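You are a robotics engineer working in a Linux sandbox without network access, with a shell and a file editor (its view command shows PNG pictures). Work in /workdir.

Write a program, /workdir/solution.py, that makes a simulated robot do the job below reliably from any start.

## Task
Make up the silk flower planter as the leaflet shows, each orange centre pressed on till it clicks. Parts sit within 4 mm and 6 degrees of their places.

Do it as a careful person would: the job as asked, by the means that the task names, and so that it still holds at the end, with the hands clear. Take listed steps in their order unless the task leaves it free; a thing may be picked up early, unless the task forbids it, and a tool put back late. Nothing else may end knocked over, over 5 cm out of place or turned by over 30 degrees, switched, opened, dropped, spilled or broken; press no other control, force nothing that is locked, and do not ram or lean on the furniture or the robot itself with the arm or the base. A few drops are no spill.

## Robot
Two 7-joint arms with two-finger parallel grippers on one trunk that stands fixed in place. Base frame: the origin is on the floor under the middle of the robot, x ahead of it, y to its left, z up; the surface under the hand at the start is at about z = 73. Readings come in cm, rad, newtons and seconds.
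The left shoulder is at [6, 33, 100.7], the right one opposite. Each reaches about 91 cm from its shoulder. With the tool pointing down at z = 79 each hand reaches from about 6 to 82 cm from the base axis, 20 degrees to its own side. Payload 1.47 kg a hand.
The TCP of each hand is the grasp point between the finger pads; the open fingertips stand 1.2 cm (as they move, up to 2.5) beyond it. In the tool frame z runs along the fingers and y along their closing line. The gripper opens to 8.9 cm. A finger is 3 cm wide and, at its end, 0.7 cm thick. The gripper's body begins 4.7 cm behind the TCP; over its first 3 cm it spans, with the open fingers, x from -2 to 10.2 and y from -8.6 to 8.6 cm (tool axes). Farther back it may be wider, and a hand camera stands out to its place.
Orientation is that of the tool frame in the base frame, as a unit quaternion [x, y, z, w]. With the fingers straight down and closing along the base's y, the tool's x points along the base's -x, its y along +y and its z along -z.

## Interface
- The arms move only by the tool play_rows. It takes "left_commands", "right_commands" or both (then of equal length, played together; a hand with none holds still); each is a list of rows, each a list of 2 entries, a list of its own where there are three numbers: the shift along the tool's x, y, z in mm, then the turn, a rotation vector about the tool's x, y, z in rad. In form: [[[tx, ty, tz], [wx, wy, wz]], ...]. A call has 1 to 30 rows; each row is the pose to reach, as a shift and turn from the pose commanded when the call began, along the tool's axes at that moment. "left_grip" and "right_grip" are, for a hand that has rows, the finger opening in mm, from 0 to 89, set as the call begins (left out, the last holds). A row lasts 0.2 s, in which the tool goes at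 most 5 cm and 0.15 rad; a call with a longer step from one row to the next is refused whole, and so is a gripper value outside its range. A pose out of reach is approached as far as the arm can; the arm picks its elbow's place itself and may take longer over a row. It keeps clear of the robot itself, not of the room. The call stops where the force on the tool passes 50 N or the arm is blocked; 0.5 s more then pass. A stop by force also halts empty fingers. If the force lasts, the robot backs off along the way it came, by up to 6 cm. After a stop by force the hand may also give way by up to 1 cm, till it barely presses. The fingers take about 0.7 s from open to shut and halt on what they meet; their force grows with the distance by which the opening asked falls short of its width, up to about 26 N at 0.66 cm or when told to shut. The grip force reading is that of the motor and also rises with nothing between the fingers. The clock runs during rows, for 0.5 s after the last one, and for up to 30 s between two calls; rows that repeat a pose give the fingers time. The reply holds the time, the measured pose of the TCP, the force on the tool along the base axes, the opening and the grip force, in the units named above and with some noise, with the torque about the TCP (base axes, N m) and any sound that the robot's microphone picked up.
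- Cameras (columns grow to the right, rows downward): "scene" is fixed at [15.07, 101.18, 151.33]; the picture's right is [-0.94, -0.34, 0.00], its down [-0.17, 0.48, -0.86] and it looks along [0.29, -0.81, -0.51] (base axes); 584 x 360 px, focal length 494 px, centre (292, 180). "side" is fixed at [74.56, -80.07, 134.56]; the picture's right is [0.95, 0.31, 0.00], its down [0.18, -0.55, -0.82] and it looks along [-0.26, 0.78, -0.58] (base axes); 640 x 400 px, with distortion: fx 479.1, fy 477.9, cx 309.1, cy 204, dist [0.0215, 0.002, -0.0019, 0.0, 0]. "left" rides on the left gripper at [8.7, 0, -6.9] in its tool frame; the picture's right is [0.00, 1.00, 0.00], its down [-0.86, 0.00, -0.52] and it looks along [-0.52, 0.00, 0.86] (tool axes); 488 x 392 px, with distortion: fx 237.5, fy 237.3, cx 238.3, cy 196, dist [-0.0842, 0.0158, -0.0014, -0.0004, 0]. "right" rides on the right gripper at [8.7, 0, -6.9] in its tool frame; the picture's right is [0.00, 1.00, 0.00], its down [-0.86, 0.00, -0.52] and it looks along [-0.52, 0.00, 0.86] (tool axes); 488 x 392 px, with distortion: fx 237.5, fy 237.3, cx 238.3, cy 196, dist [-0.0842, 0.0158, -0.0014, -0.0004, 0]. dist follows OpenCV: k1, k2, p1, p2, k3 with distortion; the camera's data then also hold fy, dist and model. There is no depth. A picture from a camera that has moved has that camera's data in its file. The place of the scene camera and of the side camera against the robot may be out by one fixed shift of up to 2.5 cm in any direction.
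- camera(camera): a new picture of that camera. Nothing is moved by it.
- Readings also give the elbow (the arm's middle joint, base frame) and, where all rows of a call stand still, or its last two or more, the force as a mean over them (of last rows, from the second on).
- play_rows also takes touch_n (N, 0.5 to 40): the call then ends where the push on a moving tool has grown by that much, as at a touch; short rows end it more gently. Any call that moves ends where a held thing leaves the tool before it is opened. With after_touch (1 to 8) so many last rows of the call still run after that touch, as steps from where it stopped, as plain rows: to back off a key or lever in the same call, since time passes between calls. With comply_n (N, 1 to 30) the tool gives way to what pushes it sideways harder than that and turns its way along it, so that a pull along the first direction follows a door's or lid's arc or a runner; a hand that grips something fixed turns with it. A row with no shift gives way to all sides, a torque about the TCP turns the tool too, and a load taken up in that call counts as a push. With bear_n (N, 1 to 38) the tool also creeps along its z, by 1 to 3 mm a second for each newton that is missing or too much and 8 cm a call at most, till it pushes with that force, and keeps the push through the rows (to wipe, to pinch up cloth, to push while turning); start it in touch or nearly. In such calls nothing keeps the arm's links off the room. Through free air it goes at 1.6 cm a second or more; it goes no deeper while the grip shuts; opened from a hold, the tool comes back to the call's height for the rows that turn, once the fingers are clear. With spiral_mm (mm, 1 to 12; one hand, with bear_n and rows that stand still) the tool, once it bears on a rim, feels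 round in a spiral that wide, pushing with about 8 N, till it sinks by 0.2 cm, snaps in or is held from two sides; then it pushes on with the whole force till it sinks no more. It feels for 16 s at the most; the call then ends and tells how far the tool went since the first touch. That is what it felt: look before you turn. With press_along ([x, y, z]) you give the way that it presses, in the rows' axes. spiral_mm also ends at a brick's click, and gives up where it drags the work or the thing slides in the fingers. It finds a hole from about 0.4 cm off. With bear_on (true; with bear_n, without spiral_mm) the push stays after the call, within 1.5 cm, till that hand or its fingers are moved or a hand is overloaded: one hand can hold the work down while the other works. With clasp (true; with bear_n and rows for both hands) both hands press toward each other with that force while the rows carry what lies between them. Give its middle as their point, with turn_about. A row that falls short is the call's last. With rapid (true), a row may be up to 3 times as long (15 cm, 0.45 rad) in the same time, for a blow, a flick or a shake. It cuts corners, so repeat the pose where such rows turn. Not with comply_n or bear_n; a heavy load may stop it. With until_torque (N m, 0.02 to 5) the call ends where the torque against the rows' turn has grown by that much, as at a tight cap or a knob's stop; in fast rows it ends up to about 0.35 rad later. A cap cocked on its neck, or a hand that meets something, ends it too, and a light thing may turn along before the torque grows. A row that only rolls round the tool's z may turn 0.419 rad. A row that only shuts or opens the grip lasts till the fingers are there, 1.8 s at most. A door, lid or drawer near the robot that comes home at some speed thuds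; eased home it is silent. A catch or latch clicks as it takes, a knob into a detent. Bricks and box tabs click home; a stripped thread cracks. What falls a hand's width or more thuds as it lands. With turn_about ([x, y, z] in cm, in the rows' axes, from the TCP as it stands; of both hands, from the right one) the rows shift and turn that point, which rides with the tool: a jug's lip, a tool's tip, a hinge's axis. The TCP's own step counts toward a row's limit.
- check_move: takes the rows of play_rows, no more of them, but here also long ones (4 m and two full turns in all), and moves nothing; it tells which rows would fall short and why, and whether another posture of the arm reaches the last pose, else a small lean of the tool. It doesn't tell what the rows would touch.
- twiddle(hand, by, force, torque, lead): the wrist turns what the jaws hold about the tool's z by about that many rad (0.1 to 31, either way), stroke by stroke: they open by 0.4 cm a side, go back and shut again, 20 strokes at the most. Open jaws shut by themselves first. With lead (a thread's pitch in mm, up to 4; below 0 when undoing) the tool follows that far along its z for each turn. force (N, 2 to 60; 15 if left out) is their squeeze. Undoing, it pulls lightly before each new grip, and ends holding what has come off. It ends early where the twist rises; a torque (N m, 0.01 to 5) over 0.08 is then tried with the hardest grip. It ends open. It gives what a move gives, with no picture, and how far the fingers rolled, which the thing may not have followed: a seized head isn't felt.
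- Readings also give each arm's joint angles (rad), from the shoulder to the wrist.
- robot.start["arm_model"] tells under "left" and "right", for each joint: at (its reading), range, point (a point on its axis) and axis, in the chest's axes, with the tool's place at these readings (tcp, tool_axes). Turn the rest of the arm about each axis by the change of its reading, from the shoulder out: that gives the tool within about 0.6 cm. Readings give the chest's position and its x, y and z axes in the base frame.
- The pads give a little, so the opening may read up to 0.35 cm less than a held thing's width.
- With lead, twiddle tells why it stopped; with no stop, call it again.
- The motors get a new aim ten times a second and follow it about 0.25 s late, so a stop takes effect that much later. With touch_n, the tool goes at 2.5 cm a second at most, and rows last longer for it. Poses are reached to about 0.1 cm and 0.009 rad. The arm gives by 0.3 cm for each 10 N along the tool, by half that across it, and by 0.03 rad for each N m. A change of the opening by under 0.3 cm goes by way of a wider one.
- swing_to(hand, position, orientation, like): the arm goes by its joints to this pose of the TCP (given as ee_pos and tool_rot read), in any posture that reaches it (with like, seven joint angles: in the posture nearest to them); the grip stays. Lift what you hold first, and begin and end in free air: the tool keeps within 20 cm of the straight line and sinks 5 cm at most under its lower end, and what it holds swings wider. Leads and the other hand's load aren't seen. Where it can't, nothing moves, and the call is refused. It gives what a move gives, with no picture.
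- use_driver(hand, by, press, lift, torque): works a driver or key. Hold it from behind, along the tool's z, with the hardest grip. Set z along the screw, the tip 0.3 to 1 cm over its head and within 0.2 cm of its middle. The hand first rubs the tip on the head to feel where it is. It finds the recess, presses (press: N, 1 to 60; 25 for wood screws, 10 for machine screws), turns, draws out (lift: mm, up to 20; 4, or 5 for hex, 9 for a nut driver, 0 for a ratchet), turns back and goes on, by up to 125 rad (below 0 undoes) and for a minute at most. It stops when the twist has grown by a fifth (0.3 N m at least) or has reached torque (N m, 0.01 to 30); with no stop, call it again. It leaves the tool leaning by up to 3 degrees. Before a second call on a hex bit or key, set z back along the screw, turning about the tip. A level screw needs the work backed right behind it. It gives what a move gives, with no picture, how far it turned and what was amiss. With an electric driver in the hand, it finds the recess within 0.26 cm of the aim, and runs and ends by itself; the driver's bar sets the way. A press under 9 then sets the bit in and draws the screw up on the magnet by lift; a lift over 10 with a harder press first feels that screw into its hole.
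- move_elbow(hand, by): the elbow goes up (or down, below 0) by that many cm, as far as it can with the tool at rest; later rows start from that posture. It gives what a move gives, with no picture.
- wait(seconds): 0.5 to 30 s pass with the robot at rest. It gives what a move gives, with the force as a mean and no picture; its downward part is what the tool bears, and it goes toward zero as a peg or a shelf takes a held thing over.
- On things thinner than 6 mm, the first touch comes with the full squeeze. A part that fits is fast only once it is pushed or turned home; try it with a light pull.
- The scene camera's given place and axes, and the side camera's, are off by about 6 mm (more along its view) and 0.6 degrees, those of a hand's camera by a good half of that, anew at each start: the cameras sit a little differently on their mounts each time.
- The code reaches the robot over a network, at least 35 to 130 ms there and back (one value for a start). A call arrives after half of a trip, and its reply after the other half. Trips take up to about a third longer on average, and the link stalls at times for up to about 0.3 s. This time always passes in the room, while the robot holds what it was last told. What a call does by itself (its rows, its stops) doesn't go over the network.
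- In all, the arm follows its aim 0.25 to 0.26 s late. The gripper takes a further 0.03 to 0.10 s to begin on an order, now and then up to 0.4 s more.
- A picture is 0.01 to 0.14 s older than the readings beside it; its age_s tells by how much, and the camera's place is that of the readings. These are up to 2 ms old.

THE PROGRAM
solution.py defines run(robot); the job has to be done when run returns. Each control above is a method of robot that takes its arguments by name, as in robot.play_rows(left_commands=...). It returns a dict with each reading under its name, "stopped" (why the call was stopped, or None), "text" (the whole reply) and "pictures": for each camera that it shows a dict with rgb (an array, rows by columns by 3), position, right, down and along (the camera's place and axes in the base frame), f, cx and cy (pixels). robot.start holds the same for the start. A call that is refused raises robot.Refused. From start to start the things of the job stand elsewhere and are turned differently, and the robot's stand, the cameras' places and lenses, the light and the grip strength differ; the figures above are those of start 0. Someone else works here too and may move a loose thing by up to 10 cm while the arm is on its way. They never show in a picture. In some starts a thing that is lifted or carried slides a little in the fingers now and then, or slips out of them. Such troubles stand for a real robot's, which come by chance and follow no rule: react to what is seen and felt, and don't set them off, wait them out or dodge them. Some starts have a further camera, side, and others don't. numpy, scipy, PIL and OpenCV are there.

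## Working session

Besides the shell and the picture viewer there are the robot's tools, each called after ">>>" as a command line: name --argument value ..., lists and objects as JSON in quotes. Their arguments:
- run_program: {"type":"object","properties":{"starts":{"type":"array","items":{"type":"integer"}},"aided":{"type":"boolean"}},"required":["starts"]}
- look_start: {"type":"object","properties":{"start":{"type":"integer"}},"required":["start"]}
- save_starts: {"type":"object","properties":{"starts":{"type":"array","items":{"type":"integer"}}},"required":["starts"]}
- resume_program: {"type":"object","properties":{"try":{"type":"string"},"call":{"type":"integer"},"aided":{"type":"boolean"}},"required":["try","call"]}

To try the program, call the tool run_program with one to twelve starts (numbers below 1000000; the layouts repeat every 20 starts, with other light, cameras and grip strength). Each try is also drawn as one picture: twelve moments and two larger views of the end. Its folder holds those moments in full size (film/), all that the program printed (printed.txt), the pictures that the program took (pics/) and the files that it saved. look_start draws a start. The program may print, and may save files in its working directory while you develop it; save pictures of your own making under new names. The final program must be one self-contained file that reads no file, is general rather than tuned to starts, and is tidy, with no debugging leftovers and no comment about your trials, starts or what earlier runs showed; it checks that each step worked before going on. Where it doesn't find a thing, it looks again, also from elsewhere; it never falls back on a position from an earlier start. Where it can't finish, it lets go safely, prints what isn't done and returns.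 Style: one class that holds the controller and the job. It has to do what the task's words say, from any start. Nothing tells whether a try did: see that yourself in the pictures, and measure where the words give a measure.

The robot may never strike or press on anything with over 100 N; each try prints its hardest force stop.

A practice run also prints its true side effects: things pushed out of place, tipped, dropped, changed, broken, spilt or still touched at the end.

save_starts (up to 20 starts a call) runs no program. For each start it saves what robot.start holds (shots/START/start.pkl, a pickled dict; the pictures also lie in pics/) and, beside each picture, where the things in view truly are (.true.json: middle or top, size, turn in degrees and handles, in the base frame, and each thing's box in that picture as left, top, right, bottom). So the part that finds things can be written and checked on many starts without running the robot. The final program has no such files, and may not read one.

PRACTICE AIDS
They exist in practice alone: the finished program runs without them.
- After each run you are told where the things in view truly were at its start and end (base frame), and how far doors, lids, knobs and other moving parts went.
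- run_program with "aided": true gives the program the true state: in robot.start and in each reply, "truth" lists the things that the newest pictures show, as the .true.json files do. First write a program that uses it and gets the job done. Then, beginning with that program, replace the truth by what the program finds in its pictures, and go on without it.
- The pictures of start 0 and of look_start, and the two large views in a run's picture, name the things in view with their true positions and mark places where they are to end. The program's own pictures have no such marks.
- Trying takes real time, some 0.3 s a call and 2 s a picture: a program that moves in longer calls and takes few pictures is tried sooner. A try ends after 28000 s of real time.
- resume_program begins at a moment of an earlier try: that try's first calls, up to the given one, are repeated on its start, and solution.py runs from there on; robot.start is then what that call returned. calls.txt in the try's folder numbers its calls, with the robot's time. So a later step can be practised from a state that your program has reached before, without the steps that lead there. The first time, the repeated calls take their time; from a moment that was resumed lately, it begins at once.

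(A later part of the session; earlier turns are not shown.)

```bash
cd /workdir && sed -n 520,1000p solution.py
```

```text
            shift -= np.clip(np.linalg.lstsq(slope, uneven(shift), rcond=None)[0], -0.1, 0.1)
        return guess + np.r_[shift, 0], np.mean(uneven(shift) ** 2)

    def window(self, part, view, colour, points, margin):
        """An enlarged cut-out of a colour's mask round these points of a part, or None if they are out of sight.

        What other parts show there in that colour counts as unknown, and what they may hide counts less.
        """
        pixels = self.project(view, points)
        if self.sample(view, view.open, points[None]).mean() < 0.35:
            return None
        distance = np.linalg.norm(points.mean(0) - view.origin)
        scale = view.lens[0, 0] / distance
        zoom = max(1.0, 22 / scale)
        low = pixels.min(0) - 1.3 * margin * scale
        size = np.minimum((np.ptp(pixels, axis=0) + 2.6 * margin * scale) * zoom, 900).astype(int)
        shift = np.c_[zoom * np.eye(2), -zoom * low]
        free = view.open if colour == part.colour else view.open - self.mask(view, part.colour)
        seen, free = (cv2.warpAffine(image, shift, tuple(size)) for image in (self.mask(view, colour), free))
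        window = Record(view=view, low=low, zoom=zoom, seen=seen, area=(scale * zoom) ** 2)
        nearer = [piece for other in self.others(part) for piece in self.pieces(other)
                  if np.linalg.norm(piece.mean(0) - view.origin) < distance - 1]
        known = 1 - seen * cv2.dilate(self.outline(window, self.lookalikes(part)), np.ones((7, 7), np.uint8))
        known *= 1 - 0.6 * (1 - seen) * self.outline(window, nearer)
        window.seen, window.free = seen * known, free * known
        window.gain = cv2.GaussianBlur(2 * window.seen - window.free, (0, 0), 2.0)
        return window

    def outline(self, window, pieces):
        """Draws convex pieces as they would show in the window."""
        view = window.view
        drawn = np.zeros(window.seen.shape, np.uint8)
        for piece in pieces:
            if (piece[0] - view.origin) @ view.axes[:, 2] > 4:
                pixels = np.clip((self.project(view, piece) - window.low) * window.zoom, -2000, 2000)
                cv2.fillConvexPoly(drawn, cv2.convexHull(np.rint(16 * pixels).astype(np.int32)), 1, shift=4)
        return drawn

    def fit(self, part, views, posed, steps, margin):
        """Varies the arguments of posed, which gives a part's pieces, till they cover the part's colours.

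        Returns the arguments and the overlap (0 to 1) in each view that has the part in sight.
        """
        start = np.zeros(len(steps))
        pieces, own = posed(start), len(KINDS[part.kind].shape)
        layers = [(part.colour, slice(own))] + [("green", slice(own, None))] * (len(pieces) > own)
        windows = [(self.window(part, view, colour, np.vstack(pieces[layer]), margin), layer)
                   for view in views for colour, layer in layers]
        windows = [(window, layer) for window, layer in windows if window]
        if not windows:
            return start, np.zeros(1)

        def misfit(values):
            moved = posed(values)
            cover = sum(np.vdot(self.outline(window, moved[layer]).astype(np.float32), window.gain) / window.area
                        for window, layer in windows)
            return 0.3 * values @ values / max(margin, 1) ** 2 - cover

        best = start
        for size in (1.0, -0.3):
            best = minimize(misfit, best, method="Nelder-Mead", options={
                "initial_simplex": best + np.vstack([start, size * np.diag(steps)]),
                "xatol": 0.01, "fatol": 0.01, "maxfev": 30 * len(steps)}).x
        sums = {id(window.view): np.zeros(2) for window, _ in windows}
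        for window, layer in windows:
            drawn = self.outline(window, posed(best)[layer])
            around = window.seen * cv2.dilate(drawn, np.ones((23, 23), np.uint8))
            inside = drawn * window.free
            both, either = np.minimum(around, inside).sum(), np.maximum(around, inside).sum()
            sums[id(window.view)] += np.array([both, either + 0.1 * drawn.sum() + 1]) / window.area
        return best, np.array([both / either for both, either in sums.values()])

    def standing(self, part):
        """Whether a part stands upright on the table or in the rack."""
        return part.axes[2, 2] > 0.9999 and part.at[2] < self.table + RACK_FLOOR + 0.1

    def pieces(self, part, at=None, axes=None, whole=False):
        """The pieces of a part that can show, at its own place or at this one; the bow's stick only for the whole."""
        at, axes = (part.at, part.axes) if at is None else (at, axes)
        in_rack = self.standing(part) and part.at[2] > self.table + RACK_FLOOR / 2
        floor = self.table + (PLANTER_TOP if part.hole else RACK_TOP * in_rack)
        shape = KINDS[part.kind].shape + [BOW_STICK] * (whole and part.kind == "bow")
        return [np.maximum(at + piece @ axes.T, [-np.inf, -np.inf, floor]) for piece in shape]

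    def others(self, part=None):
        """The parts besides this one whose places are known."""
        return [other for other in self.parts
                if other is not part and not other.lost and not (self.held and other is self.held.part)]

    def lookalikes(self, part):
        """The pieces of the other parts that can show in this one's colour."""
        def hues(thing):
            return [COLOURS[thing.colour]] + [COLOURS["green"]] * (thing.kind == "bow")

        return [piece for other in self.others(part)
                if any(abs(a[0] - b[0]) < a[1] + b[1] for a, b in product(hues(part), hues(other)))
                for piece in self.pieces(other, whole=True)]

    def measure(self, part, views, margin=0.8, turn=0):
        """Fits a part's place, and its yaw if it has one, to the views. Returns the fitted copy."""
        long = part.kind in LENGTHS

        def pose(values):
            return part.at + [values[0], values[1], 0], spin(turn + 10 * values[2] if long else 0) @ part.axes

        best, overlaps = self.fit(part, views, lambda values: self.pieces(part, *pose(values)),
                                  [margin / 3] * 2 + [0.5] * long, margin)
        at, axes = pose(best)
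        return Record(**{**vars(part), "at": at, "axes": axes, "overlap": np.percentile(overlaps, 65)})

    def share(self, part, view, colour):
        """How much of the place where a part should be shows this colour, or NaN if that is out of sight."""
        piece = self.pieces(part)[0]
        points = (0.4 * piece.mean(0) + 0.6 * piece)[None]
        in_sight = self.sample(view, view.open, points).sum()
        return self.sample(view, self.mask(view, colour), points).sum() / in_sight if in_sight > 2 else np.nan

    # ---------------------------------------------------------------- the scene

    def hole(self, name, planter=None):
        planter = planter or self.planter
        return planter.at + spin(planter.yaw) @ np.r_[HOLES[name], PLANTER_TOP]

    def mossy(self, views, gap=0.0):
        """The place, and the yaw across it, of each patch of moss that has the planter's size."""
        for points in sorted(self.patches(views, "moss", [PLANTER_TOP], max(0.5, len(views) / 6), gap), key=len, reverse=True):
            middle, sides, angle = cv2.minAreaRect(points.astype(np.float32))
            if abs(max(sides) - 23.5) < 3 and abs(min(sides) - 7) < 2:
                yield np.r_[middle, self.table], angle if sides[0] < sides[1] else angle + 90

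    def spot_planter(self, views):
        """Finds the planter by its moss and then, from nearer, its front by the bow's hole."""
        for at, across in self.mossy(views):
            views.append(self.shoot(at + [-12, 0, 27], 0, 0))
            ways = [Record(at=at, yaw=wrapped(across + turn)) for turn in (0, 180)]
            matches = [self.match_holes(views[-1], way) for way in ways]
            scores = [rings.sum() for _, rings in matches]
            if max(scores) > 2.5 and np.ptp(scores) > 0.4:
                front = np.argmax(scores)
                return Record(at=at + matches[front][0], yaw=ways[front].yaw)
        return None

    def ringlike(self, view, middles):
        """How much each of these places looks like the ring of a hole: moss round it and none on it."""
        around, upon = (self.sample(view, self.mask(view, "moss"), middles[:, None] + revolved((radius, 0))).mean(1)
                        for radius in (1.3, 0.7))
        return ramp(around - 0.55, 0.3) * (1 - upon)

    def match_holes(self, view, planter):
        """The shift of the planter that best lays its holes on rings in the view, and how ringlike each is then."""
        steps = np.arange(-2.5, 2.6, 0.25)
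        shifts = np.array(list(product(steps, steps, [0])))
        rings = np.array([self.ringlike(view, self.hole(name, planter) + shifts) for name in HOLES])
        best = rings.sum(0).argmax()
        return shifts[best], rings[:, best]

    def rings(self, views):
        """Where the rings of the planter's empty holes show: (view, hole, pixel) for each."""
        found = []
        for view in views:
            shift = self.match_holes(view, self.planter)[0]
            for name in HOLES:
                middle, unround = self.round_middle(view, self.hole(name) + shift, 0.6, 1.15, 0.6)
                if unround < 0.2 and self.ringlike(view, middle[None])[0] > 0.4:
                    found.append((view, name, self.project(view, middle)))
        return found

    def calibrate(self, views):
        """Works out from the rings how each camera sits on its hand, and where the planter stands."""
        rings = self.rings([view for view in views if np.linalg.norm(view.origin - self.planter.at) < 50])
        if min(sum(view.hand == hand for view, _, _ in rings) for hand in SIDE) < 12:
            return False
        guess, before = self.planter, self.offsets

        def errors(values):
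            self.mounts = {"left": values[:6], "right": values[6:12]}
            self.offsets = {"left": values[12:15], "right": -values[12:15]}
            self.planter = Record(at=guess.at + values[15:18], yaw=guess.yaw + values[18])
            for view in views:
                self.mount(view, self.mounts[view.hand])
            misses = [self.project(view, self.hole(name)) - pixel for view, name, pixel in rings]
            return np.r_[np.ravel(misses), 0.2 * values[:15]]

        errors(least_squares(errors, np.zeros(19), loss="soft_l1", f_scale=0.3).x)
        self.table = self.planter.at[2]
        self.aim = {hand: (at + before[hand] - self.offsets[hand], axes) for hand, (at, axes) in self.aim.items()}
        return True

    def skyline(self, views):
        """Height map of what may stand on the table: it reaches up to where the table shows past it."""
        heights = np.zeros(MAP_SHAPE, np.float32)
        solid = np.ones(MAP_SHAPE, bool)
        for height in np.r_[0:3:0.5, 3:29:1.0]:
            heights[solid] = height
            solid &= self.votes(views, "table", height) < 1.2
        return heights

    def carve(self, views):
        """Maps the things that are not part of the job, and where they show the colours of its parts."""
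        heights = self.skyline(views)
        seen = heights == 0
        beyond_edge = ndimage.maximum_filter1d(np.cumsum(seen, axis=0), 61, axis=1) == 0
        before_edge = ndimage.minimum_filter1d(np.cumsum(seen, axis=0), 5, axis=1) == 0
        before_edge &= ndimage.binary_dilation(beyond_edge, np.ones((3, 1)), iterations=24)
        known = self.widened(self.footprints(self.bulks()), 1.0) > 0
        heights[known | before_edge] = 0
        heights = cv2.morphologyEx(heights, cv2.MORPH_OPEN, np.ones((3, 3), np.uint8))
        boards = cv2.morphologyEx(np.sign(heights), cv2.MORPH_OPEN, np.ones((41, 101), np.uint8))
        boards = self.widened(boards, 1.0) > 0
        leaning = LEAFLET_SLOPE * (MAP_CELL * np.cumsum(boards, axis=0, dtype=np.float32) + 0.5)
        self.clutter = np.where(boards, np.minimum(self.widened(heights, 1.0), leaning), heights)
        self.bare = (seen | known) & ~before_edge
        for colour in COLOURS:
            showing = np.max([self.votes(views, colour, height) for height in np.r_[0.5, 1.5:8:1.5]], axis=0) > 2.5
            self.stains[colour] = self.widened(np.float32(showing & (self.clutter > 0)), 0.75) > 0

    def candidates(self, views, kind, colour):
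        """Upright parts of a kind that the views show, the likeliest first."""
        form = KINDS[kind]
        foot = RACK_FLOOR if kind == "stem" else 0.0
        span = np.ptp(form.bulk[:, 0])
        heights = (4, 6, 8.5, 11.5) if kind == "stem" else [form.level]
        found = []
        for points in self.patches(views, colour, heights, min(1.5, len(views) / 2)):
            middle, sides, angle = cv2.minAreaRect(points.astype(np.float32))
            if not 0.6 * span - 1 < max(sides) < 1.3 * span + 1:
                continue
            at = np.r_[middle, self.table + foot]
            part = Record(kind=kind, colour=colour, at=at, axes=spin(angle + 90 * (sides[0] < sides[1])),
                          hole=None, lost=False, hemmed=0, moves=0, doubts=0)
            heart, above = (at + revolved((0.3, height))[None] for height in (form.level, form.bulk[:, 2].max() + 3.5))
            showing = [view for view in views if self.sample(view, self.mask(view, colour), heart).mean() > 0.3]
            taller = [view for view in showing if self.sample(view, self.mask(view, colour), above).mean() > 0.5]
            if len(showing) >= min(2, len(views)) and (kind not in ("large", "small") or len(taller) < 0.75 * len(showing)):
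                showing.sort(key=lambda view: np.linalg.norm(view.origin - at))
                found.append(self.measure(part, showing[:6]))
        return sorted(found, key=lambda part: -part.overlap)

    def collect(self, views):
        """Takes the likeliest candidates as the job's parts. Returns whether all were found."""
        self.parts = []
        found = [(part, count) for kind, colour, count in WANTED for part in self.candidates(views, kind, colour)]
        for part, count in sorted(found, key=lambda entry: -entry[0].overlap):
            alike = sum((other.kind, other.colour) == (part.kind, part.colour) for other in self.parts)
            if part.overlap > 0.42 and alike < count and all(np.linalg.norm(other.at - part.at) > 2 for other in self.parts):
                self.parts.append(part)
        self.spot_rack(views)
        return len(self.parts) == sum(count for _, _, count in WANTED)

    def spot_rack(self, views):
        """The rack lies along the row of its stems and reaches on to its one empty hole."""
        feet = np.array([part.at for part in self.parts if part.kind == "stem"])
        if len(feet) == 3:
            middle = np.r_[feet.mean(0)[:2], self.table]
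            row = RACK_PITCH * np.linalg.svd(feet - feet.mean(0))[2][0]
            unround = [min(self.round_middle(view, middle + end * 2 * row + RACK_TOP * UP, 0.2, 1.0, 0.3)[1] for view in views)
                       for end in (1, -1)]
            middle += row / 2 * np.sign(unround[1] - unround[0])
            self.rack = middle + block(2 * RACK_PITCH, 2.2, 0, RACK_TOP) @ spin(bearing(row)).T

    def shoot(self, camera, yaw, pitch):
        """Takes a picture from this place of the camera, or as near to it as the arm reaches."""
        self.use(self.hand)
        angles = (yaw * SIDE[self.hand], pitch, 0)
        pose = np.r_[camera - tool_axes(angles) @ CAMERA, angles]
        while self.stretch(self.hand, pose) > REACH - 1:
            pose[:3] += 0.5 * heading(bearing(SHOULDER[self.hand] - pose[:3]))
        self.try_travel(pose, FULL_OPENING)
        return self.photograph()

    def survey(self):
        """Looks the table over with both hands: finds the planter, the parts and all that is in the way."""
        views = []
        for self.hand in ("right", "left"):
            self.swing_home()
        for x, y in ((34, 31), (34, 6), (42, -8), (44, 20), (24, 8)):
            views.append(self.shoot([x, y, 109], 20 * (y > 15), 0))
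            if len(views) > 1:
                self.balance(views)
                self.planter = self.spot_planter(views)
                if self.planter:
                    break
        else:
            raise RuntimeError("the planter was not found")
        for again in (0, 1):
            for hand in ("right", "left") if again else SIDE:
                self.use(hand)
                views += self.sweep(again)
            self.balance(views)
            if self.calibrate(views) and self.collect(views):
                if again or all(part.overlap > (0.68 if part.kind in HUBS else 0.55) for part in self.parts):
                    self.carve(views)
                    return
        raise RuntimeError("some parts were not found")

    def sweep(self, again):
        """Pictures of the hand's half of the table from high up, then of the planter from all sides."""
        side = SIDE[self.hand]
        x, y, _ = self.planter.at
        high = [] if side > 0 and not again else [((34, 31 * side, 109), 20, 0), ((34, 6 * side, 109), 0, 0)]
        high += [((x - 12, 14 * side, 110), 90, 0), ((x - 16, 22 * side, 112), 180, -20),
                 ((x + 14, y + 38 * side, 114), 180, -28), ((x + 10, y + 16 * side, 114), 165, -28),
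                 ((x - 2, y + 52 * side, 110), 270, 0)]
        views = [self.shoot(np.add(camera, [-5 * again, -5 * again * side, 0]), yaw, pitch) for camera, yaw, pitch in high]
        for distance, yaw, pitch, lean in ((27, 270, 0, 26), (24, 170, -22, 9), (27, 90, -10, 11), (29, 20, 16, 42), (21, 0, 0, 21)):
            ray = np.sin(np.radians(lean)) * heading(yaw * side) - np.cos(np.radians(lean)) * UP
            views.append(self.shoot(self.planter.at + PLANTER_TOP * UP - (distance + 3 * again) * ray, yaw, pitch))
        return views

    # ---------------------------------------------------------------- planning

    def bulks(self, without=()):
        """The room that the planter, the rack and the parts take, as sets of corner points."""
        bulks = [self.planter.at + block(4.2, 12.5, 0, 4.8) @ spin(self.planter.yaw).T]
        bulks += [] if self.rack is None else [self.rack]
        return bulks + [part.at + KINDS[part.kind].bulk @ part.axes.T for part in self.others()
                        if all(part is not skipped for skipped in without)]

    def flowers(self):
        """The room that the finished flowers take."""
        return [np.r_[self.hole(name)[:2], self.table] + revolved((3.0, 0), (3.0, 16.3)) for name in FLOWERS]

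    def footprints(self, bulks):
        """Height map of these bulks."""
        heights = np.zeros(MAP_SHAPE, np.float32)
        for bulk in sorted(bulks, key=lambda points: points[:, 2].max()):
            corners = np.rint(16 * (bulk[:, 1::-1] - MAP_ORIGIN[::-1]) / MAP_CELL).astype(np.int32)
            cv2.fillConvexPoly(heights, cv2.convexHull(corners), bulk[:, 2].max() - self.table, shift=4)
        return heights

    @staticmethod
    def widened(heights, margin):
        size = 2 * round(margin / MAP_CELL) + 1
        return cv2.dilate(heights, cv2.getStructuringElement(cv2.MORPH_ELLIPSE, (size, size)))

    def terrain(self, without=(), extra=(), margins=MARGINS):
        """Height maps of all that stands on the table, grown by each of the margins."""
        heights = np.maximum(self.clutter, self.footprints(self.bulks(without) + list(extra)))
        return [self.table + self.widened(heights + (heights > 0) * np.float32(margin / 2 - 0.1), margin) for margin in margins]

    def surroundings(self, part):
        """The terrain for taking a part: without it or a flower that it has fallen on to, and as a last resort with slim margins."""
        under = [other for other in self.others(part)
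                 if other.hole and other.at[2] < part.at[2] and np.linalg.norm((other.at - part.at)[:2]) < 1.5]
        return self.terrain([part] + under, margins=SLIM_MARGINS if part.hemmed > 1 else MARGINS)

    @staticmethod
    def shortfall(terrain, poses, opening, room, load=None):
        """How far each pose would have to rise for the gripper, its load and a low-lying wrist to keep this much room."""
        points, fingers = gripper_points(opening)
        load = np.empty((0, 3)) if load is None else load
        points, fingers = np.vstack([WRIST, points, load]), np.r_[[False] * len(WRIST), fingers, np.ones(len(load), bool)]
        world = poses[:, None, :3] + points @ tool_axes(poses[:, 3:]).transpose(0, 2, 1)
        index = cells(world)
        rises = np.where(fingers, terrain[room][index], terrain[room + 1][index] + 0.3) - world[..., 2]
        rises[abs(poses[:, 4]) < LOW_WRIST, :len(WRIST)] = -np.inf
        return rises.max(axis=1)

    def best_pose(self, hand, poses, terrain, openings, lift, costs=0.0, load=None):
        """The roomiest and easiest of the poses, as (cost, pose); the hand must also reach lift above it."""
        poses = self.wound(hand, np.asarray(poses, float))
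        costs = costs + abs(poses[:, 3] - 20 * SIDE[hand]) / 150
        able = self.within_reach(hand, poses) & self.within_reach(hand, raised(poses, lift))
        poses, costs = poses[able], costs[able]
        if not len(poses):
            return np.inf, None
        costs += 0.6 * np.maximum(self.stretch(hand, raised(poses, lift)) - REACH + 2, 0)
        for room, penalty in enumerate((np.inf, 2.5, 1.0)):
            tight = np.max([self.shortfall(terrain, poses, opening, room, load) for opening in openings], axis=0) > 0
            costs[tight] += penalty
        return costs.min(), poses[costs.argmin()]

    @staticmethod
    def grips(kind):
        """The ways to hold an upright part: by either hand at many pitches, and a long part also by its ends.

        A leaf pair can also be taken gently by its nearer wing, even askew, but only to bring it into the open.
        Each grip tells where the foot lies in the tool's frame, the part's yaw against the hand's, and how far
        the fingers shut: no farther than the squeeze needs, so that they meet nothing else if the part is gone.
        """
        form = KINDS[kind]
        flat = form.hold - form.low < 1.0
        holds = [Record(pitch=pitch, turn=0, width=form.width, opening=form.width + form.gap, wing=0.0,
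                        aside=np.clip(pitch / 25, -0.8, 0.8) * flat, cost=abs(pitch) / (8 if flat else 14)) for pitch in PITCHES]
        if kind in LENGTHS:
            holds += [Record(**{**vars(hold), "turn": 90, "width": LENGTHS[kind], "cost": hold.cost + 3,
                                "opening": min(LENGTHS[kind] + 1.4, FULL_OPENING)}) for hold in holds]
        if kind == "leaf":
            holds = [hold for hold in holds if hold.turn or abs(hold.pitch) != 8]
            for hold in holds:
                if hold.pitch and not hold.turn:
                    hold.aside, hold.cost = 0.35 * np.sign(hold.pitch), hold.cost + 2
            holds += [Record(pitch=pitch * end, turn=turn, width=2.4, opening=3.4 + abs(turn) / 50, wing=2.7 * end,
                             aside=0.8 * end, cost=8 + abs(turn) / 12)
                      for pitch, end, turn in product((31, 38, 45, 54), (1, -1), (0, 12, -12, 25, -25, 38, -38))]
        for hold in holds:
            hold.shut = hold.width - 0.25 if hold.wing else max(hold.width - 1.1, 0.0)
            cos, sin = np.cos(np.radians(hold.pitch)), np.sin(np.radians(hold.pitch))
            depth = (form.hold - form.low - (1.5 - abs(hold.aside)) * abs(sin)) / cos
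            hold.foot = (np.array([hold.aside, GRIP_SHIFT, fingertip(hold.width) - depth])
                         + (hold.wing * heading(hold.turn) - form.hold * UP) @ tool_axes([0, hold.pitch, 0]))
        return [Record(**vars(hold), hand=hand, drop=form.drop) for hold in holds for hand in SIDE]

    @staticmethod
    def poses_for(grip, at, yaw=None):
        """The poses that put a gripped part's foot at this place, the part lying along the yaw if one is given."""
        yaws = np.arange(0, 360, 10) if yaw is None else yaw - grip.turn + np.array([0, 180])
        angles = np.array([(turn, grip.pitch, 0) for turn in yaws], float)
        return np.c_[at - tool_axes(angles) @ grip.foot, angles]

    def fallen_grasps(self, part, grip):
        """Poses for taking a part that lies anyhow, and their costs: the least if it can then be turned upright."""
        form = KINDS[part.kind]
        axis = part.axes[:, 2]
        edgewise = part.kind == "leaf" and not grip.turn and abs(part.axes[2, 1]) > 0.7
        tips_down = part.kind == "leaf" and bool(grip.turn) and axis[2] < -0.5
        closing = part.axes[:, 0 if grip.turn else 2 if edgewise else 1] if part.kind in LENGTHS else None
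        turn, pitch, aside, depth, hold = np.array(list(product(
            range(0, 360, 15), FALLEN_PITCHES, (-1.25, -0.6, 0, 0.6, 1.25), (0.2, 0.45, 0.8),
            (form.hold, *LOWER_HOLDS.get(part.kind, ()))))).T
        angles = np.c_[turn + (bearing(axis) if closing is None else bearing(closing) + 90), pitch, 0 * turn]
        axes = tool_axes(angles)
        askew = abs(axes[:, :, 1] @ axis) if closing is None else np.linalg.norm(np.cross(axes[:, :, 1], closing), axis=1)

        def overhang(lean):
            sin, cos = np.sin(np.radians(lean)), np.cos(np.radians(lean))
            return 1.5 * abs(sin) - aside * sin + depth * cos

        upright = upright_pitch(axis @ axes)
        release = np.clip(upright, *((-67, 67) if part.kind in PICKS else RELEASE_PITCHES))
        tilt = abs(upright - release)
        fall = np.maximum(overhang(release) - np.where(tilt > 45, grip.width / 2, form.hold), 0)
        in_vain = (tilt > (92 if part.kind in HUBS else 0)) | edgewise
        costs = (8 * askew + 9 * in_vain + tilt / 20 + 1.5 * fall + abs(aside) - 3 * (depth - 0.8) + form.hold - hold
                 + (abs(release) + abs(pitch)) / 40 + 3 * (part.kind == "leaf") * bool(grip.turn))
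        floor = np.vstack(self.pieces(part, whole=True))[:, 2].min()
        heart = part.at + np.outer(hold, axis)
        lowest = floor + 0.1 + overhang(pitch)
        able = (askew < 0.45) & (lowest < np.maximum(heart[:, 2], floor + 0.5)) & (not tips_down)
        heart[:, 2] = np.maximum(heart[:, 2], lowest)
        pads = np.c_[aside, np.full_like(aside, GRIP_SHIFT), fingertip(grip.width) - depth]
        return np.c_[heart - np.einsum("nij,nj->ni", axes, pads), angles][able], costs[able]

    def grasp(self, part, grip, terrain):
        """The best pose for taking a part with this grip, as (cost, pose). A hemmed-in part is also tried as if fallen."""
        choices = []
        if self.standing(part):
            choices.append((self.poses_for(grip, part.at, bearing(part.axes[:, 0]) if part.kind in LENGTHS else None), grip.cost))
        if not grip.pitch and (part.hemmed or not choices):
            poses, costs = self.fallen_grasps(part, grip)
            choices.append((poses, costs + 10 * len(choices)))
        return min((self.best_pose(grip.hand, poses, terrain, (grip.width, grip.opening), 3.5, costs) for poses, costs in choices),
                   key=lambda way: way[0], default=(np.inf, None))

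    def easiest_grip(self, part, terrain):
        """The best way to take a part, as (cost, grip)."""
        return min(((self.grasp(part, grip, terrain)[0] + 0.3 * (grip.hand != self.hand), grip) for grip in self.grips(part.kind)),
                   key=lambda way: way[0])

    def setting(self, kind, grip, hole, terrain):
        """The best pose in which a part that is held so is let go at this hole, as (cost, pose)."""
        form = KINDS[kind]
        at = np.r_[self.hole(hole)[:2], self.table + form.seat + grip.drop]
        poses = self.poses_for(grip, at, self.planter.yaw + 90 if kind in LENGTHS else None)
        lift = self.hover(kind) - at[2]
        return self.best_pose(grip.hand, poses, terrain, (grip.width, min(grip.width + 0.8, FULL_OPENING)), lift)

    def entry(self, kind):
        """Height at which a part's foot meets the hole or the stem that takes it."""
        return self.table + (PLANTER_TOP if kind in PICKS else STEM_TOP)

    def hover(self, kind):
        """Height of a part's foot from which the camera sees the hole or the flower under it."""
        return self.entry(kind) + (3.5 if kind in PICKS else 2.5)

    def built(self, hole):
        return [part for part in self.parts if part.hole == hole]

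    def loose(self, *kinds):
        return [part for part in self.others() if part.kind in kinds and not part.hole]
```

```bash
cd /workdir && cat > dev/mont.py <<'EOF'
import sys,glob,cv2,numpy as np
run=sys.argv[1]; n=int(sys.argv[2]); z=float(sys.argv[3]); lo,hi=map(int,sys.argv[4].split('-'))
fs=[f for f in sorted(glob.glob(f'/workdir/runs/{run}/pics/*.png')) if lo<=int(f.split('/')[-1].split('_')[0])<=hi]
ims=[]
for f in fs:
    im=cv2.resize(cv2.imread(f),(int(488*z),int(392*z)),interpolation=cv2.INTER_AREA if z<1 else cv2.INTER_CUBIC); cv2.putText(im,f.split('/')[-1][:-4],(3,14),0,0.5,(255,255,255)); ims.append(im)
while len(ims)%n: ims.append(0*ims[0])
cv2.imwrite('/workdir/tmp/a.png',np.vstack([np.hstack(ims[i:i+n]) for i in range(0,len(ims),n)]))
print(len(fs))
EOF
python dev/mont.py 041_start3030 4 0.8 253-354
```

```text
22
```

View /workdir/tmp/a.png

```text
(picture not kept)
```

```bash
cd /workdir && sed -n 1000,1400p solution.py
```

```text
    # A plan names a part, a grip and the holes that the part may go to; with none, it is only set down elsewhere.

    def plan_room(self, part):
        """A plan to move away the nearest loose part of those that keep the fingers from this one."""
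        near = [other for other in self.loose(*SLIP_ONS) if other is not part and other.moves < 3
                and np.linalg.norm(other.at - part.at) < 14]
        if near and np.isfinite(self.easiest_grip(part, self.terrain([part] + near))[0]):
            for other in sorted(near, key=lambda other: np.linalg.norm(other.at - part.at)):
                cost, grip = self.easiest_grip(other, self.surroundings(other))
                if np.isfinite(cost):
                    return Record(part=other, grip=grip, holes=[])
        return None

    def plan_rescue(self, kind, holes):
        """A plan for a fallen or hemmed-in part: a pick goes straight to its hole, and any other is stood in the open first."""
        for part in self.loose(kind, *SLIP_ONS):
            if part.hemmed or not self.standing(part):
                cost, grip = self.easiest_grip(part, self.surroundings(part))
                plan = Record(part=part, grip=grip, holes=holes * (part.kind in PICKS)) if np.isfinite(cost) else self.plan_room(part)
                if plan:
                    return plan
        return None

    def plan_clearing(self):
        """A plan to bring forward a part that the flowers would shut in."""
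        for part in self.loose(*SLIP_ONS):
            later = self.terrain([part] + self.loose("stem"), self.flowers())
            if part.moves < 3 and all(self.grasp(part, grip, later)[0] > grip.cost + 3.5 for grip in self.grips(part.kind)):
                cost, grip = self.easiest_grip(part, self.surroundings(part))
                if cost < self.easiest_grip(part, later)[0] - 1:
                    return Record(part=part, grip=grip, holes=[])
        return None

    def plan_next(self, kind, holes):
        """A plan for the hardest hole, with the part and the grip that suit it best."""
        grips = self.grips(kind)
        loose = self.loose(kind)
        taking = []
        for part in loose:
            terrain = self.surroundings(part)
            taking.append([self.grasp(part, grip, terrain)[0] + 0.3 * (grip.hand != self.hand) for grip in grips])
        plans = []
        for hole in holes:
            terrain = self.terrain(self.built(hole))
            giving = [np.inf if grip.wing else self.setting(kind, grip, hole, terrain)[0] for grip in grips]
            detour = min(give + grip.cost for give, grip in zip(giving, grips)) + (20 if kind == "stem" else 6)
            options = [Record(cost=take + min(give, detour), part=part, grip=grip, holes=[hole] * int(give <= detour))
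                       for part, costs in zip(loose, taking) if part.colour == hole or part.colour not in FLOWERS
                       for grip, take, give in zip(grips, costs, giving)]
            plans += sorted((plan for plan in options if np.isfinite(plan.cost)), key=lambda plan: plan.cost)[:1]
        if plans:
            return max(plans, key=lambda plan: (len(plan.holes), plan.cost))
        for part in loose:
            plan = self.plan_room(part)
            if plan:
                return plan
        self.shunned = {hand: [] for hand in SIDE}
        loose[0].hemmed += 1
        return self.lose(loose[0], "could not be taken to its place")

    def route(self, goal, opening=None):
        """Corners of a way to the goal: up, over the obstacles as low as is safe, and down. None if out of reach."""
        hand, start = self.hand, self.pose[self.hand]
        terrain = [np.maximum(heights, self.table + 2.0) for heights in self.terrain()]
        load = self.load() if self.held else None
        openings = {self.opening(), opening or self.opening()}
        ways = []
        for pulls in ((0, 0), (0, 8), (8, 0), (8, 8), (16, 16), (26, 26), (-8, -8), (-16, -16)):
            bends = [pose + np.r_[pull * heading(bearing(SHOULDER[hand] - pose[:3])), 0, 0, 0] for pose, pull in zip((start, goal), pulls)]
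            way = [start]
            for corner in bends + [goal]:
                count = np.ceil(np.linalg.norm((corner - way[-1]) * [1, 1, 0, 0.2, 0.2, 0.2]) / 1.0)
                way += list(np.linspace(way[-1], corner, int(count) + 1)[1:])
            way = np.array(way + [goal] * (len(way) == 1))
            need = way[:, 2] + np.max([self.shortfall(terrain, way, min(size, FULL_OPENING), 2, load) for size in openings], axis=0)
            need = ndimage.maximum_filter1d(need, 3) + 0.6
            need[[0, -1]] = np.maximum(need[[0, -1]], [start[2], goal[2]])
            way[:, 2] = self.arch(need)
            stretch = self.stretch(hand, way)
            strain = 20 * max(stretch.max() - REACH - 0.5, 0) + 3 * max(NEAREST - stretch.min(), 0)
            ways.append((strain + way[:, 2].max() + 0.25 * np.abs(pulls).sum(), way))
        way = min(ways, key=lambda entry: entry[0])[1]
        if self.stretch(hand, way).max() > REACH + 0.8:
            return []
        bent = np.linalg.norm(np.diff(way, 2, axis=0), axis=1) > 1e-4
        return [way[0], *way[1:-1][bent], way[-1], goal]

    @staticmethod
    def arch(heights):
        """The lowest concave line that keeps above these heights."""
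        index = np.arange(len(heights))
        corners = [0]
        while corners[-1] < index[-1]:
            last = corners[-1]
            corners.append(last + 1 + np.argmax((heights[last + 1:] - heights[last]) / (index[last + 1:] - last) + 1e-9 * index[last + 1:]))
        return np.interp(index, corners, heights[corners])

    @staticmethod
    def hidden(point, eye, terrain):
        """For how long a stretch the line of sight to a point runs through other things."""
        line = np.linspace(point, eye, 50)[1:]
        return np.mean(terrain[1][cells(line)] > line[:, 2] + 0.3) * np.linalg.norm(eye - point)

    def vantage(self, point, yaw, lean, distance, terrain, opening=FULL_OPENING, pitch=0):
        """A pose from which the working hand's camera sees the point, looking about along this yaw and lean."""
        poses, costs = [], []
        for turn, slant, extra in product((0, 15, -15, 30, -30, 50, -50, 75, -75, 110, -110, 180), (4, 16, 28, 40, 52), (0, 5, 12)):
            ray = np.sin(np.radians(slant)) * heading(yaw + turn) - np.cos(np.radians(slant)) * UP
            cost = min(self.hidden(point, point - distance * ray, terrain), 6) + abs(turn) / 30 + abs(slant - lean) / 25 + extra / 4
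            for tilt in (slant - 28, slant - 18, slant - 8):
                angles = (yaw + turn, tilt, 0)
                poses.append(np.r_[point - (distance + extra) * ray - tool_axes(angles) @ CAMERA, angles])
                costs.append(cost + abs(tilt - pitch) / 40)
        return self.best_pose(self.hand, poses, terrain, (opening,), 1.0, np.array(costs))[1]

    # ---------------------------------------------------------------- lost parts

    def look(self, point, yaw, lean, distance, terrain, opening=FULL_OPENING, pitch=0):
        """A list with one picture of the point, or an empty one if the arm gets to no place for it."""
        for _ in range(3):
            pose = self.vantage(point, yaw, lean, distance, terrain, opening or self.opening(), pitch)
            if pose is not None and self.try_travel(pose, opening):
                return [self.photograph()]
        return []

    def use_nearer(self, point):
        """Changes hands if the point lies well on the other's side."""
        self.use("left" if point[1] > 10 else "right" if point[1] < -10 else self.hand)

    def blobs(self, part, views):
        """Clouds of points at which the views show the part's colour and nothing known accounts for it."""
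        for view in views:
            known = self.outline(Record(view=view, low=0, zoom=1, seen=view.open), self.lookalikes(part))
            view.masks["stray"] = self.mask(view, part.colour) * (1 - cv2.dilate(known, np.ones((7, 7), np.uint8)))
        heights = np.arange(0.4, 17, 0.5)
        score = np.stack([self.votes(views, "stray", height) - self.votes(views, "table", height) for height in heights], -1)
        score[self.stains[part.colour] | (self.clutter > 8)] = 0
        labels, _ = ndimage.label(score > 1.5, np.ones((3, 3, 3)))
        blobs = []
        for label, box in enumerate(ndimage.find_objects(labels), 1):
            values = score[box] * (labels[box] == label)
            index = np.argwhere(values > 0.7 * values.max()) + [side.start for side in box]
            if len(index) > 7:
                points = np.c_[index[:, :2] * MAP_CELL + MAP_ORIGIN, self.table + heights[index[:, 2]]]
                blobs.append((values.max() ** 2 * min(len(index), 60), points))
        return [points for _, points in sorted(blobs, key=lambda blob: -blob[0])]

    def resting_ways(self, part, blob):
        """Copies of the part where the blob is, in all the ways that it could have come to rest there."""
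        form = KINDS[part.kind]
        middle = blob.mean(0)
        longest = np.linalg.eigh(np.cov(blob.T))[1][:, 2]
        along, slope = bearing(longest), np.degrees(np.arcsin(longest[2]))
        tilts = (LYING_TILTS[part.kind], -LYING_TILTS[part.kind])
        turns = [(along, 0, 0), (along, 0, 180)]
        if part.kind == "stem":
            turns += [(along + 90, 0, tilt - lean) for tilt in tilts for lean in (0, slope)]
        elif part.kind in LENGTHS:
            turns += [(along, 0, tilt) for tilt in tilts] + [(along, -slope, tilt) for tilt in range(0, 360, 45) if abs(slope) > 10]
        else:
            turns += product(range(0, 180, 45), [0], tilts)
        heart = UP * (5.2 if part.kind == "stem" else 0.85 * form.level if part.kind in HUBS else form.level)
        over_planter = np.all(abs((middle - self.planter.at) @ spin(self.planter.yaw)) < [4.5, 12.8, 20])
        ways = []
        for axes in Rotation.from_euler("ZYX", turns, degrees=True).as_matrix():
            lowest = (np.vstack(form.shape + [np.zeros((1, 3))]) @ axes.T)[:, 2].min()
            at = middle - axes @ heart
            levels = [self.table + PLANTER_TOP * over_planter - lowest]
            if abs(at[2] - levels[0]) > 1.0:
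                levels.append(max(at[2], self.table - lowest))
            for level in levels:
                ways.append(Record(**{**vars(part), "at": np.r_[at[:2], level], "axes": axes, "hole": None}))
        for hole in HOLES:
            if np.linalg.norm((middle - self.hole(hole))[:2]) < 1.5:
                at = np.r_[self.hole(hole)[:2], self.table + form.seat]
                ways.append(Record(**{**vars(part), "at": at, "axes": spin(along), "hole": hole}))
        return ways

    def fit_freely(self, part, way, views, tilting):
        """Fits a way of resting to the views: its place and yaw, or its height and tilt as well."""
        form = KINDS[part.kind]
        heart = way.at + form.level * way.axes[:, 2]
        body = np.vstack(form.shape + [np.zeros((1, 3))])

        def pose(values):
            x, y, yaw, z, *tilt = np.r_[values, np.zeros(3)][:6]
            axes = Rotation.from_rotvec(0.35 * np.r_[tilt, 0]).as_matrix() @ spin(20 * yaw) @ way.axes
            at = heart + [x, y, z] - form.level * axes[:, 2]
            return at + UP * max(self.table - (at + body @ axes.T)[:, 2].min(), 0), axes

        best, overlaps = self.fit(part, views, lambda values: self.pieces(way, *pose(values), whole=True),
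                                  [0.5] * (6 if tilting else 3), 2.0)
        at, axes = pose(best)
        lowest = (at + body @ axes.T)[:, 2].min() - self.table
        afloat = not way.hole and min(lowest, abs(lowest - PLANTER_TOP)) > 0.6
        return Record(**{**vars(way), "at": at, "axes": axes, "overlap": overlaps.mean() - 0.06 * afloat})

    def recognise(self, part, blob, views):
        """Works out from close views how the part lies where the blob is. Returns a copy of it lying so."""
        blob = min(self.blobs(part, views) + [blob + 3 * UP], key=lambda near: np.linalg.norm(near.mean(0) - blob.mean(0)))
        ways = sorted((self.fit_freely(part, way, views, False) for way in self.resting_ways(part, blob)),
                      key=lambda way: -way.overlap)
        tilted = max((self.fit_freely(part, way, views, True) for way in ways[:3]), key=lambda way: way.overlap)
        tilted = self.fit_freely(part, tilted, views, True)
        tilted.hole = None
        uprightness = np.cos(np.radians([0, LYING_TILTS[part.kind], 180]))
        steady = next(way for way in ways if np.isclose(way.axes[2, 2], uprightness).any())
        steady = self.fit_freely(part, steady, views, False) if not steady.hole else steady
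        return steady if steady.overlap > tilted.overlap - 0.04 else tilted

    def locate(self, part):
        """Looks for a lost part in ever wider circles, and notes where and how it lies."""
        views, tried, best = [], [], Record(overlap=0)
        for reach, yaws in ((0, (20, 90, 170)), (14, (0, 90, 180, 270)), (30, range(30, 360, 60))):
            terrain = self.terrain()
            for yaw in yaws:
                point = np.clip(part.at + reach * heading(yaw), [32, -48, self.table + 2], [78, 48, self.table + 2])
                self.use_nearer(point)
                views += self.look(point, yaw * SIDE[self.hand], 24, 30, terrain)
            for blob in self.blobs(part, views)[:3]:
                spot = blob.mean(0)
                if best.overlap > 0.66 or any(np.linalg.norm(spot - other) < 1.5 for other in tried):
                    continue
                tried.append(spot)
                self.use_nearer(spot)
                close = [view for yaw in (10, 100, 190) for view in
                         self.look(spot, yaw * SIDE[self.hand], 38, 22 if part.kind in PICKS else 17, self.terrain())]
                if len(close) > 1:
                    found = self.recognise(part, blob, close)
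                    best = max(best, found, key=lambda way: way.overlap)
                    self.clutter = np.minimum(self.clutter, self.skyline(close))
            if best.overlap > 0.5:
                suits = best.hole in self.open_holes(part.kind) and part.colour in (best.hole, "green", "red")
                part.at, part.axes, part.hole, part.lost = best.at, best.axes, best.hole if suits else None, False
                return
        raise RuntimeError(f"the {part.colour} {part.kind} was not found")

    # ---------------------------------------------------------------- handling

    def foot(self):
        """Where the held part's foot is."""
        at, axes = self.tool(self.hand)
        return at + axes @ self.held.foot

    def load(self):
        """Points that fill the held part's room, in the tool's frame."""
        bulk = KINDS[self.held.part.kind].bulk
        return self.held.foot + np.vstack(np.linspace(bulk, bulk.mean(0), 4)) @ self.held.axes.T

    def lose(self, part, reason):
        part.lost, part.hole = True, None
        raise RuntimeError(f"the {part.colour} {part.kind} {reason}")

    def check_hold(self):
        """Makes sure that what the hand took is still in its fingers."""
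        if self.held and self.opening() < 0.65 * self.held.shut + 0.35 * self.held.width:
            part = self.held.part
            part.at, self.held = self.foot(), None
            self.lose(part, "slipped out of the fingers")

    def shifted(self):
        """Whether the fingers' opening tells that the held part has turned in them."""
        self.check_hold()
        return abs(self.opening() - self.held.width) > (0.45 if self.held.part.kind in HUBS else 0.13)

    def inspect(self, part, grip, yaw):
        """Looks at a standing part from near by and notes just where it is. Each search for it lowers the match needed."""
        form = KINDS[part.kind]
        tall = part.kind == "stem"
        views = self.look(part.at + form.level * UP, yaw + 45 * SIDE[self.hand] * tall, 24, 17 + 4 * tall,
                          self.terrain(), max(grip.opening, 5.0), grip.pitch)
        if views:
            seen = self.measure(part, views)
            if seen.overlap < (0.4 if tall else 0.6) * 0.8 ** part.doubts or np.linalg.norm(seen.at - part.at) > 1.5:
                part.doubts += 1
                self.lose(part, "is not where it was")
            part.at, part.axes = seen.at, seen.axes

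    def pick(self, part, grip):
        """Takes a part up."""
        self.use(grip.hand)
        terrain = self.surroundings(part)
        if self.standing(part):
            self.inspect(part, grip, self.grasp(part, grip, terrain)[1][3])
        cost, pose = self.grasp(part, grip, terrain)
        if not np.isfinite(cost):
            raise RuntimeError(f"there is no room for the fingers at the {part.kind}")
        top = np.vstack(self.pieces(part, whole=True))[:, 2].max()
        above = raised(pose, max(top + 1.0 - pose[2] + fingertip(grip.width), 1.5))
        self.travel(above, grip.opening, [pose])
        self.settle(above)
        view = self.photograph()
        if self.share(part, view, "table") > 0.5 + self.share(part, view, part.colour):
            self.lose(part, "is not where it was")
        if not any(other.hole for other in self.parts) and self.planter_amiss(view):
            if self.follow_planter():
                raise RuntimeError("the planter has been moved")
            self.travel(above, grip.opening, [pose])
            self.settle(above)
        there = self.slide(pose, 0.35, touch=4)
        if not there and self.tool(self.hand)[0][2] < pose[2] + 0.1:
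            there, pose = True, raised(pose, 0.1)
        if there:
            self.settle(pose)
            there = self.set_fingers(grip.shut)
        empty = self.opening() < grip.shut + 0.15
        taper = 0.35 * (part.kind in HUBS and not self.standing(part))
        if not there or empty or not -0.42 - taper < self.opening() - grip.width < 0.42:
            if not (there and empty and self.standing(part)):
                self.shunned[self.hand].append(pose)
            self.set_fingers(grip.opening)
            self.slide(above)
            self.lose(part, "could not be gripped")
        at, axes = self.tool(self.hand)
        foot = (part.at - at) @ axes
        foot[1] = foot[1] if grip.wing else GRIP_SHIFT
        axes = tool_axes(pose[3:]).T @ part.axes
        form = KINDS[part.kind]
        low = min(([x, 0, fingertip(grip.width)] - foot) @ axes[:, 2] for x in (-1.5, 1.5))
        self.held = Record(part=part, hand=self.hand, foot=foot, axes=axes, pitch=upright_pitch(axes[:, 2]),
                           turn=grip.turn, width=self.opening(), opening=grip.opening, shut=grip.shut,
                           sure=self.standing(part), drop=max(form.drop, PLANTER_TOP + 0.5 - form.seat - low))
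        if not (grip.wing and self.draw_out()):
            self.lift(terrain)

    def lift(self, terrain):
        """Lifts the held part, after moving a fallen one out from under whatever would catch it on its way up."""
        held = self.held
        shifts = np.array([np.r_[distance * heading(yaw), 0, 0, 0] for distance, yaw in product((0, 1.5, 3, 4.5), range(0, 360, 30))])
        ends = raised(self.pose[self.hand], 0.3) + shifts
        caught = np.maximum(self.shortfall(terrain, raised(ends, 2.7), held.width, 0, self.load()), 0)
        able = (self.shortfall(terrain, ends, held.width, 0) <= 0) & self.within_reach(self.hand, raised(ends, 2.7))
        best = np.argmin(np.where(able, caught + 0.1 * np.linalg.norm(shifts, axis=1), np.inf))
        if shifts[best].any() and not held.sure:
            self.slide(ends[best], 0.3, touch=3)
        self.slide(raised(self.pose[self.hand], 3.0), 0.8)
        self.check_hold()

    def draw_out(self):
        """Draws a leaf pair by its wing along the table to where its hub is easy to grip. Returns whether there is a way."""
        part, start = self.held.part, raised(self.pose[self.hand], 0.2)
        now, later = self.terrain(), self.terrain(extra=self.flowers())
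        grips = [grip for grip in self.grips(part.kind) if not grip.wing]
        options = []
        for distance, yaw in product((4, 6, 8, 11, 14), range(0, 360, 15)):
            shift = distance * heading(yaw)
            way = np.linspace(start, start + np.r_[shift, 0, 0, 0], 2 * distance + 1)[2:]
            there = Record(**{**vars(part), "at": part.at + shift})
            if (self.bare[cells(there.at)] and self.within_reach(self.hand, raised(way, 2.0)).all()
                    and self.shortfall(now, way, self.held.width + 0.8, 0, self.load()).max() <= 0):
                options.append((min(self.grasp(there, grip, later)[0] for grip in grips) + distance / 10, way[-1]))
        cost, end = min(options, key=lambda option: option[0], default=(np.inf, None))
        if cost > 4:
            return False
        self.play(self.steps([start, end], 0.45), touch=3)
        self.check_hold()
        self.let_go()
        part.moves += 1
        return True

    def let_go(self, hole=None, wider=0.8):
        """Opens the fingers and lifts them clear of the part."""
        held = self.held
        part, form = held.part, KINDS[held.part.kind]
        at, axes = self.tool(self.hand)
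        top = max((at + self.load() @ axes.T)[:, 2].max(), self.entry(part.kind) if hole else 0)
        part.at = np.r_[self.foot()[:2], self.table + (form.seat if hole else 0)]
        part.axes, part.hole, part.hemmed, part.doubts = spin(self.pose[self.hand][3] + held.turn), hole, 0, 0
        self.held = None
        self.set_fingers(min(held.width + wider, FULL_OPENING))
        self.slide(raised(self.pose[self.hand], max(top + 1.2 + fingertip(held.width) - at[2], 2.0)), 1.0)

    def release_pitch(self):
        """The pitch at which to put the held part down: upright if the hand can lean so far.

        Else a flat part is tipped far enough to fall on to its foot, and a tall one is laid on its side.
        """
        pitch = self.held.pitch
        utmost = np.clip(pitch, *RELEASE_PITCHES)
        if utmost == pitch or self.held.part.kind in HUBS:
            return utmost
        return np.clip(pitch - 90 * np.sign(pitch), min(FALLEN_PITCHES), max(FALLEN_PITCHES))

    def resting_pose(self, pitch, rise):
        """A pose that has the held part over a roomy spot near the planter, best where both hands can take it again."""
        held = self.held
        part, load = held.part, self.load()
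        body = load @ tool_axes([0, pitch, 0]).T
        base = np.r_[(body.max(0) + body.min(0))[:2] / 2, body[:, 2].min()]
        hold = Record(pitch=pitch, foot=base @ tool_axes([0, pitch, 0]))
        level = [np.zeros(MAP_SHAPE)] * 2
        rise += max(self.shortfall(level, self.poses_for(hold, np.zeros(3))[:1], held.opening, 0)[0], 0) + 0.1
        terrain = self.terrain(extra=self.flowers())
        room = ndimage.distance_transform_edt(self.bare & (terrain[0] <= self.table + 0.01)) * MAP_CELL
        spots = np.array([(x, y, self.table) for x in np.arange(27, 64, 1.5) for y in np.arange(-39, 40, 1.5)])
        spots = spots[room[cells(spots)] > min(np.linalg.norm((body - base)[:, :2], axis=1).max(), 4.3) + 0.5]
        spots = spots[np.linalg.norm(spots - part.at, axis=1) > 4]
        worth = np.minimum(room[cells(spots)], 7.0 if pitch == held.pitch else 10.0)
        worth -= 0.1 * np.linalg.norm(spots[:, :2] - [self.planter.at[0] - 16, 0], axis=1)
        worth -= 0.5 * (abs(pitch) > STEEP) * np.maximum([40, 4] - spots[:, :2] * [1, SIDE[self.hand]], 0).sum(axis=1)
```

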